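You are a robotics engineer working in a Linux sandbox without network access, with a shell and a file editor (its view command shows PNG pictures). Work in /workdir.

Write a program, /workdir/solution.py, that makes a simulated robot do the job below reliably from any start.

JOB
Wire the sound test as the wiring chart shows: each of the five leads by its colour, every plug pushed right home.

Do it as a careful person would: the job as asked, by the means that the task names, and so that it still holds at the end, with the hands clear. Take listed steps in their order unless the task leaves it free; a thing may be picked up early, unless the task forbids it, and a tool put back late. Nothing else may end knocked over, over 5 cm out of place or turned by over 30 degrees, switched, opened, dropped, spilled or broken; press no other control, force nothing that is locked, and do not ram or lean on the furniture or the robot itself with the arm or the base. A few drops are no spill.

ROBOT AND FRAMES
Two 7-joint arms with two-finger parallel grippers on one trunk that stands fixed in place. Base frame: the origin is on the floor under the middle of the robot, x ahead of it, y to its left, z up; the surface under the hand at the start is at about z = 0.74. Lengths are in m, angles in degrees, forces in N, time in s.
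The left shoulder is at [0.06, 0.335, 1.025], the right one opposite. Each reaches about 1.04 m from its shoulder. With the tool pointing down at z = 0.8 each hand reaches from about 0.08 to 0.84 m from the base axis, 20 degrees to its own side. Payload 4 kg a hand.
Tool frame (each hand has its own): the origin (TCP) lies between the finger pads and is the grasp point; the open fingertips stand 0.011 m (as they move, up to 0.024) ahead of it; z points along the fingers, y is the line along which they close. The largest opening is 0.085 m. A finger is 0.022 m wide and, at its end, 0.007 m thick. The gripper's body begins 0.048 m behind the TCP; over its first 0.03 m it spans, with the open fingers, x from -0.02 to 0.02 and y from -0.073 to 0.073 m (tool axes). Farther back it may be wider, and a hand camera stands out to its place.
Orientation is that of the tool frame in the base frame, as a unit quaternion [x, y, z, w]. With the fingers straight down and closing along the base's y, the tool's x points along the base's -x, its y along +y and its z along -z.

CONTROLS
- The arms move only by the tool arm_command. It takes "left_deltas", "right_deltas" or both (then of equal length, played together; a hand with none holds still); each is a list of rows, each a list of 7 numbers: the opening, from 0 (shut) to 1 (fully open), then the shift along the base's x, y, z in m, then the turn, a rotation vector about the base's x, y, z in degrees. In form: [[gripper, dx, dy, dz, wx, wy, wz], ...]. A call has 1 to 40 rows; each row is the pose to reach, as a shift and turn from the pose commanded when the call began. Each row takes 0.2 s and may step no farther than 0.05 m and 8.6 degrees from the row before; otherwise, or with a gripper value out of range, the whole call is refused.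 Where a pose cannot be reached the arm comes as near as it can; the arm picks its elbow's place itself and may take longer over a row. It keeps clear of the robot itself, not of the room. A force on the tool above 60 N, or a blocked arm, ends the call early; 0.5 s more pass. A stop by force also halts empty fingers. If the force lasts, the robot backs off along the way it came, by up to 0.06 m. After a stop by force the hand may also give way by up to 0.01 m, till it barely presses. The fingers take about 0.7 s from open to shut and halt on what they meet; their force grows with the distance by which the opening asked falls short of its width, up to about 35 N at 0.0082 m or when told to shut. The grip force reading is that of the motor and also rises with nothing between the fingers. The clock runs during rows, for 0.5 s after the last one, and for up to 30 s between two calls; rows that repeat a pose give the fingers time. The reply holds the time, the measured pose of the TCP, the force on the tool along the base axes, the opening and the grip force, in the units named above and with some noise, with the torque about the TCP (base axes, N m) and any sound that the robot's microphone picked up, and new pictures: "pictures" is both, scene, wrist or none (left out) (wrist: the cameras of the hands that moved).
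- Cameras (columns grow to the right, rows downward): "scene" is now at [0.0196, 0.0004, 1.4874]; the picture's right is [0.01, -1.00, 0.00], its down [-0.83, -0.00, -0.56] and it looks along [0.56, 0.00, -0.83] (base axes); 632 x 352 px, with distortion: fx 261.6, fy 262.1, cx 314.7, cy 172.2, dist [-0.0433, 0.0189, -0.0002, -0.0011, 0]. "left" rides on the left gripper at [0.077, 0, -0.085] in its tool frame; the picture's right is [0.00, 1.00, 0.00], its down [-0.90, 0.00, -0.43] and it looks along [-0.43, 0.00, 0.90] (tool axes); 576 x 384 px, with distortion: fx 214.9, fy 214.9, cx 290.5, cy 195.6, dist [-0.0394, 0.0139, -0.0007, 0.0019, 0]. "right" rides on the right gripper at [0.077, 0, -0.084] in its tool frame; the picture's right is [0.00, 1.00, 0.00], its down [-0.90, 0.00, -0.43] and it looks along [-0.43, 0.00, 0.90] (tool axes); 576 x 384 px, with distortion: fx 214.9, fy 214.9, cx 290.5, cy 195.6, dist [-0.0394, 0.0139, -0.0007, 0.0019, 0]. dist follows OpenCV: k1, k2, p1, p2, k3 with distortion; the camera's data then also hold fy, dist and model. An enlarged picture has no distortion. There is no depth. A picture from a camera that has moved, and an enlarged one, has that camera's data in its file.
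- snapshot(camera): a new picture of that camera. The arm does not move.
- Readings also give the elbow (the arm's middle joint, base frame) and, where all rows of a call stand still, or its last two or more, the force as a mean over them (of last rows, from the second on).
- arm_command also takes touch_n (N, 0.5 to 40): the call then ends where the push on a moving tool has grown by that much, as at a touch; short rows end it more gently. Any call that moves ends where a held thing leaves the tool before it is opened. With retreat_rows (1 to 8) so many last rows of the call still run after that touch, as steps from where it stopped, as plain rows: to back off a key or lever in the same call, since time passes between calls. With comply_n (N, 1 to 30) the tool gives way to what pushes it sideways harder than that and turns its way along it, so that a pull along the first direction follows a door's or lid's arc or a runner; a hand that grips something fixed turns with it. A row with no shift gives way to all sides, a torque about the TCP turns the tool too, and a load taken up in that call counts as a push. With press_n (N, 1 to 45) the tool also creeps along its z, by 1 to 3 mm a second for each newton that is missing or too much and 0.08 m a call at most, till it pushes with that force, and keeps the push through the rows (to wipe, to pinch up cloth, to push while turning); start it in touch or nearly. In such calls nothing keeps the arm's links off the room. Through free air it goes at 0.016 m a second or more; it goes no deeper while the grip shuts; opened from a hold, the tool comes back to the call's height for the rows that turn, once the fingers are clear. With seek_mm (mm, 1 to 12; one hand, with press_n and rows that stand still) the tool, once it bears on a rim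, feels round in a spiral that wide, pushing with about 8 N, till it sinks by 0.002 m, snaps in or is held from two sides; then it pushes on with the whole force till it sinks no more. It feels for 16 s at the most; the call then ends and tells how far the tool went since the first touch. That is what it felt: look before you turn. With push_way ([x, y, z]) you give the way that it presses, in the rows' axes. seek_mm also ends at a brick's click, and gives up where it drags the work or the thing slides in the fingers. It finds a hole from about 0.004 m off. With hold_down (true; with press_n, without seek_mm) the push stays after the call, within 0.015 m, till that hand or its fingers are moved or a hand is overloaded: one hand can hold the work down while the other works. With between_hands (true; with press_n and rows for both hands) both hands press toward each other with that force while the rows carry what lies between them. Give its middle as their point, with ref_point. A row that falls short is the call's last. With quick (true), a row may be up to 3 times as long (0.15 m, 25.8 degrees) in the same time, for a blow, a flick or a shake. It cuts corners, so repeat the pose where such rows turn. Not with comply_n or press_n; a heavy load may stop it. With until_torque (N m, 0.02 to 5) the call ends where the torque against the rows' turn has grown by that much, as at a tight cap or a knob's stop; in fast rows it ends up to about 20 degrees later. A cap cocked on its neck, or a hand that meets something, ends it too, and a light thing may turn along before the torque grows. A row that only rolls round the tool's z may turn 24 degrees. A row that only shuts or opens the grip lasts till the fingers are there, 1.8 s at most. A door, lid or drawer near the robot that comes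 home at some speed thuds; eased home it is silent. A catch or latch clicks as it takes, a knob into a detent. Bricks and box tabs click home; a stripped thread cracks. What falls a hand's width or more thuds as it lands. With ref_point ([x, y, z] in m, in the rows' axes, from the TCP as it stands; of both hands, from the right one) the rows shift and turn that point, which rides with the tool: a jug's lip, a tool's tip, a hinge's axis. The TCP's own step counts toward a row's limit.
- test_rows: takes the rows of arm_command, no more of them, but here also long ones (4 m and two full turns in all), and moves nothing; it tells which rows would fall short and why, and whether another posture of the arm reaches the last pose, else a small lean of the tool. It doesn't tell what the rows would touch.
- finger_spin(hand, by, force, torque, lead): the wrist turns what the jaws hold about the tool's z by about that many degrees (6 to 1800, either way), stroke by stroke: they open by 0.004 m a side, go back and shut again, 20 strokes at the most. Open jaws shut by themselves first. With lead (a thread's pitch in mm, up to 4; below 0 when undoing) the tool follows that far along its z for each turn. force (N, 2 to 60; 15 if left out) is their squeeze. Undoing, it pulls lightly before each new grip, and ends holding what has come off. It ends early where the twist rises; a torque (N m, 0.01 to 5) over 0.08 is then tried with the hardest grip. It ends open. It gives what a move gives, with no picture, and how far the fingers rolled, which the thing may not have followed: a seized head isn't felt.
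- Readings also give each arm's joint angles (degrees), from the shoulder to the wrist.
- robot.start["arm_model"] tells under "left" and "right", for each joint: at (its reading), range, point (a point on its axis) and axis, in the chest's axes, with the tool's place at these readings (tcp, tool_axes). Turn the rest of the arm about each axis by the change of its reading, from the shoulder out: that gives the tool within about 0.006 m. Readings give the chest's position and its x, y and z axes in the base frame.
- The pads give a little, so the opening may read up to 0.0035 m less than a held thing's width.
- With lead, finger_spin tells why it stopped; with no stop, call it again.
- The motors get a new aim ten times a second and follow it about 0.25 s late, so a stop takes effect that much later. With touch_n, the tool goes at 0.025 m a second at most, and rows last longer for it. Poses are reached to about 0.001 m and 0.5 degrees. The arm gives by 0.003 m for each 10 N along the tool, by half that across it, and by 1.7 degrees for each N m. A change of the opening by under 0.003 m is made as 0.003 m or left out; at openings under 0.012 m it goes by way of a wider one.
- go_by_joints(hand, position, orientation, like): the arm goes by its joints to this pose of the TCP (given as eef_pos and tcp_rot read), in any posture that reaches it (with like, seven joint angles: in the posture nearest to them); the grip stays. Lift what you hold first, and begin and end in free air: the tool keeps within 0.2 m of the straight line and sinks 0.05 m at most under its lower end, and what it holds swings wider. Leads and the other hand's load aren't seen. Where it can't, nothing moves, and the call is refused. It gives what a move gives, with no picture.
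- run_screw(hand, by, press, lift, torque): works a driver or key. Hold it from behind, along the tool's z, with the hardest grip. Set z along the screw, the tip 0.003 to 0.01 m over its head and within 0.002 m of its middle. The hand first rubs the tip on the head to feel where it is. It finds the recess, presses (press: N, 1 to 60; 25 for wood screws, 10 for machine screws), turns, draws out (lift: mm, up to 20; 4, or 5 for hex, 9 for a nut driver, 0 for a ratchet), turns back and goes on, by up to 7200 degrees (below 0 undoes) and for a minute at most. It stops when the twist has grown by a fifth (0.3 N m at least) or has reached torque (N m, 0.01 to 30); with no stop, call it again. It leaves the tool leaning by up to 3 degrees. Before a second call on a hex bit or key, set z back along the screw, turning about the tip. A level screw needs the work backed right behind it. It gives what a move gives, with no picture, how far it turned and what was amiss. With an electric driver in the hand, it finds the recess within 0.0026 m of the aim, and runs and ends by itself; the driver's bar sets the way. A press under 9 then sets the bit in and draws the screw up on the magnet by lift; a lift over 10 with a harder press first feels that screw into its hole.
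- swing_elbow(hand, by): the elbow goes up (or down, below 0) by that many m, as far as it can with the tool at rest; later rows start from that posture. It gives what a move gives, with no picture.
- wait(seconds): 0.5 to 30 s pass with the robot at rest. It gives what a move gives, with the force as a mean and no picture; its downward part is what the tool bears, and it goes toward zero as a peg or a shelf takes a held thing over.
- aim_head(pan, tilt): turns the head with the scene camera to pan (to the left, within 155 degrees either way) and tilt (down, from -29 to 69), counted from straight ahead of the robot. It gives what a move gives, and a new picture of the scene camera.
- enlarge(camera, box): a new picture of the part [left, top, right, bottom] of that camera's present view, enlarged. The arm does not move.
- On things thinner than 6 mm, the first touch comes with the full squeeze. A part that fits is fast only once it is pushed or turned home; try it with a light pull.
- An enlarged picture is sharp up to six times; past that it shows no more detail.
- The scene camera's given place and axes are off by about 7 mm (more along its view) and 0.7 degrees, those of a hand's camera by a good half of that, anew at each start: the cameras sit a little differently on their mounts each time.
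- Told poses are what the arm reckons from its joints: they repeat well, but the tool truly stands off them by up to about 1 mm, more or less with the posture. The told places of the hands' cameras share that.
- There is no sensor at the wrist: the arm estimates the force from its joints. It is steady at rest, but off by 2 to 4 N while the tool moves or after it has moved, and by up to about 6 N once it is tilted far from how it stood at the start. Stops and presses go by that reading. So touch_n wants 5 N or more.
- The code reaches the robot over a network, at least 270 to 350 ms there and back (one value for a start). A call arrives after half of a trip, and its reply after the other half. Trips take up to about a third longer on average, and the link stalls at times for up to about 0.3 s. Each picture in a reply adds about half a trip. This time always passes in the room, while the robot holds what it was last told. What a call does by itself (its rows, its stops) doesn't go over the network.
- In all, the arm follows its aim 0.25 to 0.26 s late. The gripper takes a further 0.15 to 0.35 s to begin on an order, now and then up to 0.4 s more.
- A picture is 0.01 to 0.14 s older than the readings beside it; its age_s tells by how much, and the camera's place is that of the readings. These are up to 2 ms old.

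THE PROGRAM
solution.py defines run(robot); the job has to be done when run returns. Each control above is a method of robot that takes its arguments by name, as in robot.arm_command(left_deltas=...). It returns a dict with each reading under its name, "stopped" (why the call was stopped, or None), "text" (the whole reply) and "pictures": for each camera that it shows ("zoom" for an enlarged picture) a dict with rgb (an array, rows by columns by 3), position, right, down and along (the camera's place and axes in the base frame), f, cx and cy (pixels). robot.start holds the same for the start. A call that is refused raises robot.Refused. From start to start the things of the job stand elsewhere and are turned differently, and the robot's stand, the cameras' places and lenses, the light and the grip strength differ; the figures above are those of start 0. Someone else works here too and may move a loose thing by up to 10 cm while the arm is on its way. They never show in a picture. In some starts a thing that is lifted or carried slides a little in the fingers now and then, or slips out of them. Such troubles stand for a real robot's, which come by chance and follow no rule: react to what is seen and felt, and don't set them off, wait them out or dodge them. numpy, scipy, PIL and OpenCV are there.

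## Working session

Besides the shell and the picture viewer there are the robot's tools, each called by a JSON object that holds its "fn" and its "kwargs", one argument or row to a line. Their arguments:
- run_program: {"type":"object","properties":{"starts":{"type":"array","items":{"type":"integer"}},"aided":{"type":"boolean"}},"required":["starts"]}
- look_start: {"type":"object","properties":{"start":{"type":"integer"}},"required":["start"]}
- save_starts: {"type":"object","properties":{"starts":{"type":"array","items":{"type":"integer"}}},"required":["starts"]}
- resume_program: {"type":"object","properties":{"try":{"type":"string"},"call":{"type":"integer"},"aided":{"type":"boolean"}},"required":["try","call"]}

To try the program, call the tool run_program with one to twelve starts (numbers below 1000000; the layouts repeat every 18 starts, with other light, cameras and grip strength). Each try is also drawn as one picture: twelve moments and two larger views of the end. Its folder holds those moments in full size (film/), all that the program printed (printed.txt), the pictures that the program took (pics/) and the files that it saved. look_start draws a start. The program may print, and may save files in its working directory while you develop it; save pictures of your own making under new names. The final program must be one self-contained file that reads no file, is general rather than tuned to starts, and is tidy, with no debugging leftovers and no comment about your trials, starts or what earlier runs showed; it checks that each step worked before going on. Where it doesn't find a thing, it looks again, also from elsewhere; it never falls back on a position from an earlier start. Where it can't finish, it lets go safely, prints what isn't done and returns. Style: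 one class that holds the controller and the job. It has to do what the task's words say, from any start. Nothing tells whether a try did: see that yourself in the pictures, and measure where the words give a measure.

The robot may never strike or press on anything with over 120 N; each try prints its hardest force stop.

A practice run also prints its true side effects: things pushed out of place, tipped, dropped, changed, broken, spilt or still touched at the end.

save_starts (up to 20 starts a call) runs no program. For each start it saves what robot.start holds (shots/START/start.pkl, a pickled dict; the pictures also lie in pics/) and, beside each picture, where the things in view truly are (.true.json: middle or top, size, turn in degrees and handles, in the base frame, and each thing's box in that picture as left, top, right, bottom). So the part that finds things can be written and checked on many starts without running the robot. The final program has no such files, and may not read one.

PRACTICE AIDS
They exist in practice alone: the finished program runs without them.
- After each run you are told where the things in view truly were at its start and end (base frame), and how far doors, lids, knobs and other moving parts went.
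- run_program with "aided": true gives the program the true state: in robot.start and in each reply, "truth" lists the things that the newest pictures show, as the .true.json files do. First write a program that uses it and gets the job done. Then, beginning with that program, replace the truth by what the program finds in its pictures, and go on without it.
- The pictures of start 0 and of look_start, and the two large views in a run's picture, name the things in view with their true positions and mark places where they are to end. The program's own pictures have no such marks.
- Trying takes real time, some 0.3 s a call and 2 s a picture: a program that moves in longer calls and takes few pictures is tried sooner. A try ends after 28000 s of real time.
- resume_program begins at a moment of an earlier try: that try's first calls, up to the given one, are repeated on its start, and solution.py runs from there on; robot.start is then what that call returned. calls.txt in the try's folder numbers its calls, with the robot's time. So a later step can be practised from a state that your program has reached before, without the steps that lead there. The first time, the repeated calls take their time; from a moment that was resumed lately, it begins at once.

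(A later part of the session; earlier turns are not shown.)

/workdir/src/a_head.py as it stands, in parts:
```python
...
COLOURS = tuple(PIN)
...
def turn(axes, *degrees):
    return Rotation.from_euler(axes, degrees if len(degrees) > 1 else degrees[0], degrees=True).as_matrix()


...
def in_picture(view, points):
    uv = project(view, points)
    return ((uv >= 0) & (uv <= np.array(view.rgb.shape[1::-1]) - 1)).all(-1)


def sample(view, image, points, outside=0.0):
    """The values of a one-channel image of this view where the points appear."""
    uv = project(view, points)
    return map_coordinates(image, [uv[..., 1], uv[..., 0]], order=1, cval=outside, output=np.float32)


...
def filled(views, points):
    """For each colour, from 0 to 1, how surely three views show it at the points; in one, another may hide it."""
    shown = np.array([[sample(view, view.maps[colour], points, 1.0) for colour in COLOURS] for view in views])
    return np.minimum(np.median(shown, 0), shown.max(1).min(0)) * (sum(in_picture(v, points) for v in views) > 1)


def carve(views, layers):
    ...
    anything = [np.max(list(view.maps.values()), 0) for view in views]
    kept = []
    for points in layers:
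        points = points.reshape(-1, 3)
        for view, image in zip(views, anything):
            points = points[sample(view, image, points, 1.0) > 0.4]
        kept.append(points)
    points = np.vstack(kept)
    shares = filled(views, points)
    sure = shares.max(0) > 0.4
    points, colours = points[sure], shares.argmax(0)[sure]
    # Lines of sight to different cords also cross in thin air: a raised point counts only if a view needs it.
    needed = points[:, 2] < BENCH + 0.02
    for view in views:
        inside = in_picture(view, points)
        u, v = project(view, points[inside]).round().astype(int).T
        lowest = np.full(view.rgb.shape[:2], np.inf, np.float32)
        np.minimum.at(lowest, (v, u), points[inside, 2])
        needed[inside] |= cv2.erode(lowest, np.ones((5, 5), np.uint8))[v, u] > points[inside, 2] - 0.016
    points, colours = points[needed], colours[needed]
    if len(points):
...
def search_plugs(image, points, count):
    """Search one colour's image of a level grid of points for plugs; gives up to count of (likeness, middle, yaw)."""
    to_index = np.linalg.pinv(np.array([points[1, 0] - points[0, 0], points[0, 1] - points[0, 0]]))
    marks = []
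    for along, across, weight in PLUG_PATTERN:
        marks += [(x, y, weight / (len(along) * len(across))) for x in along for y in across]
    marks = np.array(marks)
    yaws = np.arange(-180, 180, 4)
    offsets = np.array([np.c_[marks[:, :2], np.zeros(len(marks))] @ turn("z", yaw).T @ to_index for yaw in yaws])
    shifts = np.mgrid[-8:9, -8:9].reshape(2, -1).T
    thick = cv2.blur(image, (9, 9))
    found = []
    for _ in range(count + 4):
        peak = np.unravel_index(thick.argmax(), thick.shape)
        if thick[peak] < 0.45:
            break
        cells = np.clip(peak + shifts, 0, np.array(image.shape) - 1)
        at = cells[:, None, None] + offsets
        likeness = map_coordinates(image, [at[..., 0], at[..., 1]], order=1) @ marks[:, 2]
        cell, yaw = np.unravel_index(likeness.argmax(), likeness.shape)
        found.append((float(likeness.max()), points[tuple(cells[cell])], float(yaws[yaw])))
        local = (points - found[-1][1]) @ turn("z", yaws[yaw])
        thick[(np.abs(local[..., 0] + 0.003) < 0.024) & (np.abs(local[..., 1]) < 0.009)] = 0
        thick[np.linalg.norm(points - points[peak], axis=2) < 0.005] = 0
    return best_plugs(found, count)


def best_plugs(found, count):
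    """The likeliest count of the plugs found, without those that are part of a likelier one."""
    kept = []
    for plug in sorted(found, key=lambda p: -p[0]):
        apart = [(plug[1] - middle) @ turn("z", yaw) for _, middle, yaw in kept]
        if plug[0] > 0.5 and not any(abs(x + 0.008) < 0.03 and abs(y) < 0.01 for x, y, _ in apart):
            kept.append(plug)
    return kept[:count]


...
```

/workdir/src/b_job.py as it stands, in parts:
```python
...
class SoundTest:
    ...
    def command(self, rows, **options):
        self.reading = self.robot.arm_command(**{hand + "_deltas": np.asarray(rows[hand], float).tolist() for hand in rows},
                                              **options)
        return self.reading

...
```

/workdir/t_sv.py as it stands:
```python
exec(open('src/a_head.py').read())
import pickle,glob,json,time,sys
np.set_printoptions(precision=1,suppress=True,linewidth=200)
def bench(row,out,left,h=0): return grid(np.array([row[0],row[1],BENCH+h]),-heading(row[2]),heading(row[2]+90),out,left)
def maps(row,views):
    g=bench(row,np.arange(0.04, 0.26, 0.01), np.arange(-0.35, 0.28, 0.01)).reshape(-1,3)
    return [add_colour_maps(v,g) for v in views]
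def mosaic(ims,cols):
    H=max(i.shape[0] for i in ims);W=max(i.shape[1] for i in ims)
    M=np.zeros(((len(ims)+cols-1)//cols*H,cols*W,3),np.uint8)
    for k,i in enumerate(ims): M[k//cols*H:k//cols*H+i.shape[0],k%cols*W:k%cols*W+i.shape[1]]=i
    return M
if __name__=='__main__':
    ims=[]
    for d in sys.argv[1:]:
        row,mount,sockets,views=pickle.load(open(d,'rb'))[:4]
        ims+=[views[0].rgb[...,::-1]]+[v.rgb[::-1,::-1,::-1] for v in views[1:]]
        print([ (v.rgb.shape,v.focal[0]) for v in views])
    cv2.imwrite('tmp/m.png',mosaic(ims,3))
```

View /workdir/tmp/m.png

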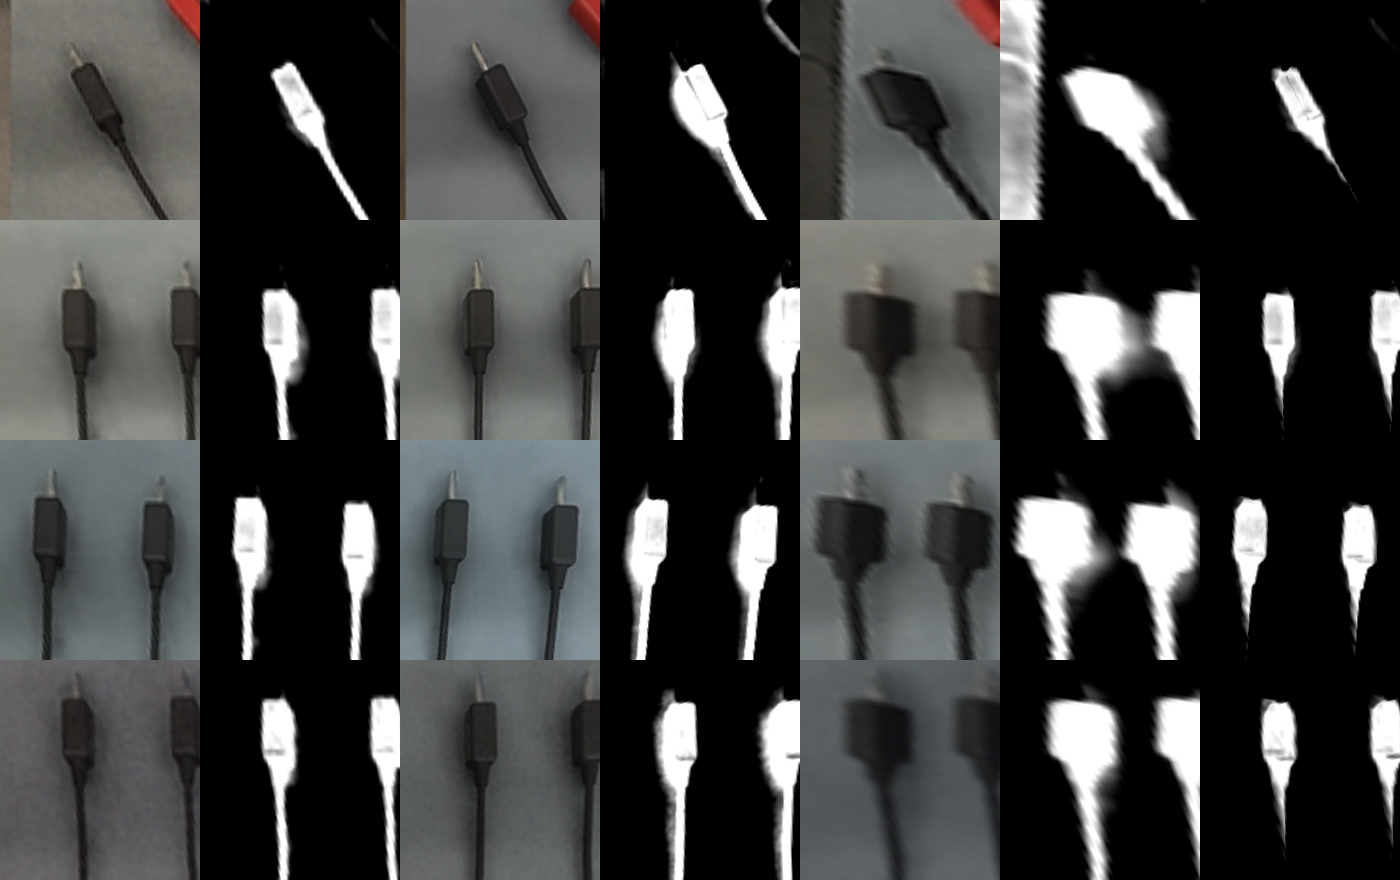

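```bash
cd /workdir && python3 - <<'E'
s=open('src/a_head.py').read()
old=s[s.index("    shifts = np.mgrid[-8:9, -8:9]"):s.index("def best_plugs")]
new='''    thick = cv2.blur(image, (9, 9))
    found = []
    for _ in range(count + 4):
        cell = peak = np.unravel_index(thick.argmax(), thick.shape)
        if thick[peak] < 0.45:
            break
        for shifts in (np.mgrid[-16:17:2, -16:17:2], np.mgrid[-2:3, -2:3]):
            cells = np.clip(cell + shifts.reshape(2, -1).T, 0, np.array(image.shape) - 1)
            at = cells[:, None, None] + offsets
            likeness = map_coordinates(image, [at[..., 0], at[..., 1]], order=1) @ marks[:, 2]
            best, yaw = np.unravel_index(likeness.argmax(), likeness.shape)
            cell = cells[best]
        found.append((float(likeness.max()), points[tuple(cell)], float(yaws[yaw])))
        local = (points - found[-1][1]) @ turn("z", yaws[yaw])
        thick[(np.abs(local[..., 0] + 0.003) < 0.024) & (np.abs(local[..., 1]) < 0.009)] = 0
        thick[np.linalg.norm(points - points[peak], axis=2) < 0.005] = 0
    return best_plugs(found, count)


'''
s=s.replace(old,new)
s=s.replace('''    shares = filled(views, points)
    sure''','''    shares = filled(views, points)
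    # Shadows are black too, so black counts only where every view shows it.
    shares[COLOURS.index("black")] = np.min([sample(view, view.maps["black"], points, 1.0) for view in views], 0)
    shares *= sum(in_picture(view, points) for view in views) > 1
    sure''')
open('src/a_head.py','w').write(s)
E
python3 t_cloud.py runs/009_start3/survey{8,11,13}.pkl runs/009_start1/survey{11,12,14}.pkl runs/009_start4/survey{7,10}.pkl
```

```text
runs/009_start3/survey8.pkl {'red': [0.78], 'black': [0.93], 'yellow': [0.89], 'blue': [0.89]}
runs/009_start3/survey11.pkl {'red': [0.94], 'black': [0.91]}
runs/009_start3/survey13.pkl {'red': [0.95], 'black': [0.95]}
runs/009_start1/survey11.pkl {'yellow': [0.85], 'green': [0.89]}
runs/009_start1/survey12.pkl {'green': [0.68]}
runs/009_start1/survey14.pkl {'yellow': [0.93], 'green': [0.87]}
runs/009_start4/survey7.pkl {'red': [0.92], 'black': [0.95, 0.93], 'yellow': [0.83], 'blue': [0.91]}
runs/009_start4/survey10.pkl {'red': [0.95], 'black': [0.94, 0.94]}
```

View /workdir/tmp/m.png

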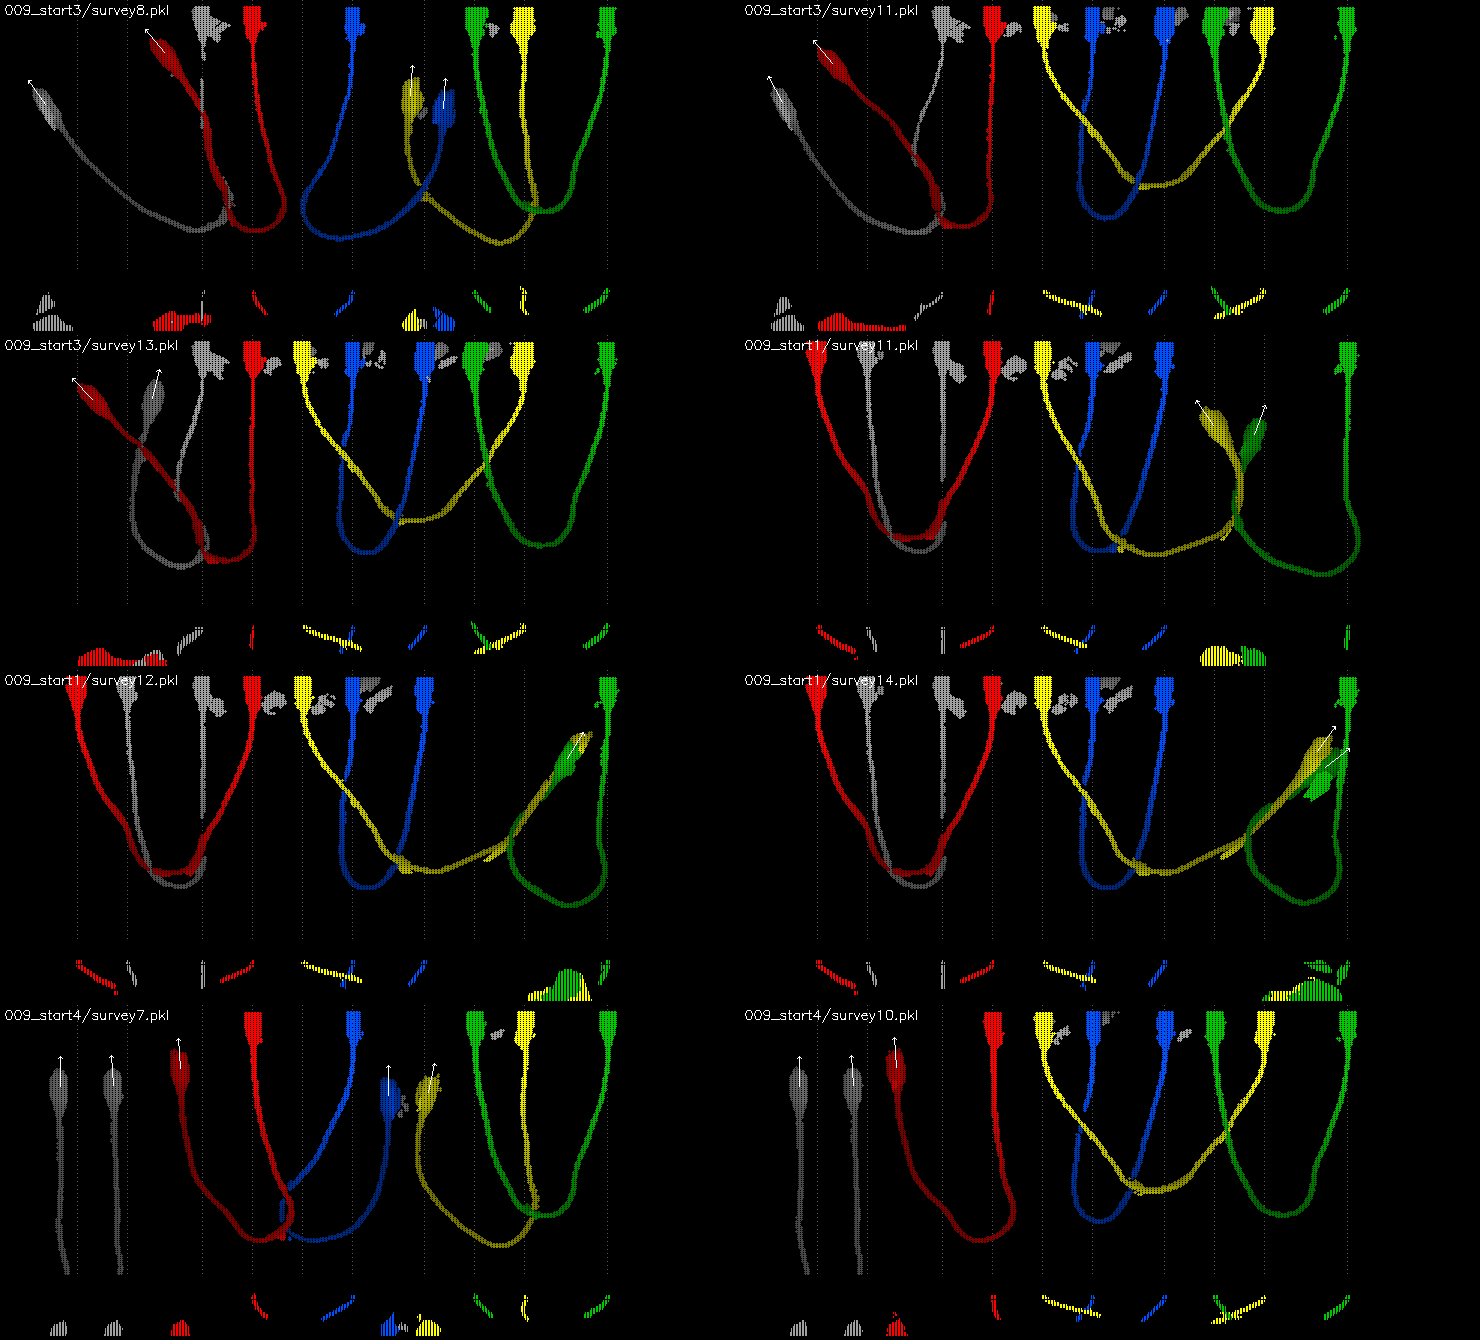

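```bash
cd /workdir && grep -B4 -A2 "^SEAT" runs/009_start3/log.txt | grep -v "^--\|enlarge" | sed -n '1,7p;64,200p' | cut -c1-330 | sed 's/arm_command//; s/_deltas//'
```

```text
HOLD True match 0.9 slid [ 0.9 -0.2 -0.9] tilt 0.6 [-2.  -0.2 22. ] true-est [ 1.9 -0.3  1. ] yaw 0.0 tilt 94
    #28  {'right': 5} t=65.0 p[0.4836, -0.2269, 0.7987] F[1.2, 0.1, 1.3] gap 0.0137 
    #29  {'right': 5, 'press_n': 22, 'seek_mm': 4, 'push_way': [0.9999991105019684, -0.001333789815507722, 0.0]} t=69.3 p[0.5002, -0.2256, 0.8006] F[1.4, 0.8, -0.4] gap 0.0137 ['the right tool went since the first touch: [0.0111, 0.0004, 0.0018]', 'heard: snap', 'stopped in row 5 (right hand): it sank and bears
    #30  {'right': 3} t=70.8 p[0.5, -0.2256, 0.8004] F[4.8, 0.8, -0.9] gap 0.0137 
SEAT yellow 8 snap True short -1.0 follows 0.2 off [1.  0.8 1.6]
    #31  {'right': 1} t=72.2 p[0.498, -0.2256, 0.8003] F[0.7, 0.1, 0.8] gap 0.0224 
    #32  {'right': 5} t=74.0 p[0.4916, -0.2253, 0.8401] F[1.9, 0.8, 0.2] gap 0.0224 
HOLD True match 0.57 slid [-4.6  1.7  3. ] tilt 9.3 [-0.3  1.7 15. ] true-est [ 3.9 -1.  -1.4] yaw 0.0 tilt 89
    #227  {'left': 7} t=442.7 p[0.4825, 0.1685, 0.7925] F[-5.7, 0.5, 0.5] gap 0.0137 
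    #228  {'left': 5, 'press_n': 22, 'seek_mm': 4, 'push_way': [0.9999991105019684, -0.001333789815507722, 0.0]} t=459.7 p[0.4829, 0.1672, 0.7934] F[-8.7, 2.7, -2.7] gap 0.0137 ['the left tool went since the first touch: [0.0004, -0.0012, 0.0008]']
    #229  {'left': 3} t=461.2 p[0.4825, 0.1663, 0.7945] F[-4.3, 1.4, -1.9] gap 0.0137 
SEAT black 1 snap False short 19.2 follows 0.4 off [-19.2  -1.3   1.3]
    #230  {'left': 6} t=463.2 p[0.4724, 0.168, 0.7926] F[1.5, -0.5, 0.8] gap 0.0137 
HOLD True match 0.73 slid [1.2 0.6 1.1] tilt -3.8 [-4.9  0.6 18.9] true-est [ 1.6  0.2 -3.3] yaw 0.0 tilt 80
    #247  {'left': 5} t=491.1 p[0.4792, 0.1692, 0.7953] F[-1.5, 0.4, 0.1] gap 0.0137 
    #248  {'left': 5, 'press_n': 22, 'seek_mm': 4, 'push_way': [0.9999991105019684, -0.001333789815507722, 0.0]} t=508.5 p[0.4803, 0.1693, 0.7956] F[-8.5, 3.0, 0.5] gap 0.0137 ['the left tool went since the first touch: [0.0006, -0.0001, 0.0003]']
    #249  {'left': 3} t=509.9 p[0.4801, 0.1682, 0.7958] F[-4.8, 1.7, -0.2] gap 0.0137 
SEAT black 1 snap False short 17.6 follows 0.2 off [-17.6  -0.3   0.6]
    #250  {'left': 6} t=511.9 p[0.4672, 0.1686, 0.7958] F[0.1, 0.8, -1.4] gap 0.0137 
HOLD True match 0.9 slid [ 1.9  0.  -3.6] tilt -8.6 [-5.7  0.6 22.9] true-est [ 0.1 -0.2  0.6] yaw 0.0 tilt 82
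    #252  {'left': 4} t=514.1 p[0.4752, 0.1696, 0.7964] F[-1.2, -0.6, -0.3] gap 0.0137 
    #253  {'left': 5, 'press_n': 30, 'seek_mm': 4, 'push_way': [0.9999991105019684, -0.001333789815507722, 0.0]} t=519.3 p[0.4992, 0.1697, 0.7984] F[-2.4, 0.8, -1.2] gap 0.0137 ['the left tool went since the first touch: [0.019, -0.0001, 0.0013]', 'heard: snap', 'stopped in row 5 (left hand): it sank and bears 
    #254  {'left': 3} t=520.7 p[0.4991, 0.1697, 0.7983] F[1.7, 0.3, -2.1] gap 0.0137 
SEAT black 1 snap True short -6.3 follows 0.1 off [6.3 0.1 1.9]
    #255  {'left': 1} t=522.6 p[0.4992, 0.1697, 0.7984] F[-2.1, 1.3, -0.8] gap 0.0224 
    #256  {'left': 4} t=524.2 p[0.4873, 0.1693, 0.8363] F[-0.1, 0.0, 0.0] gap 0.0224 
```

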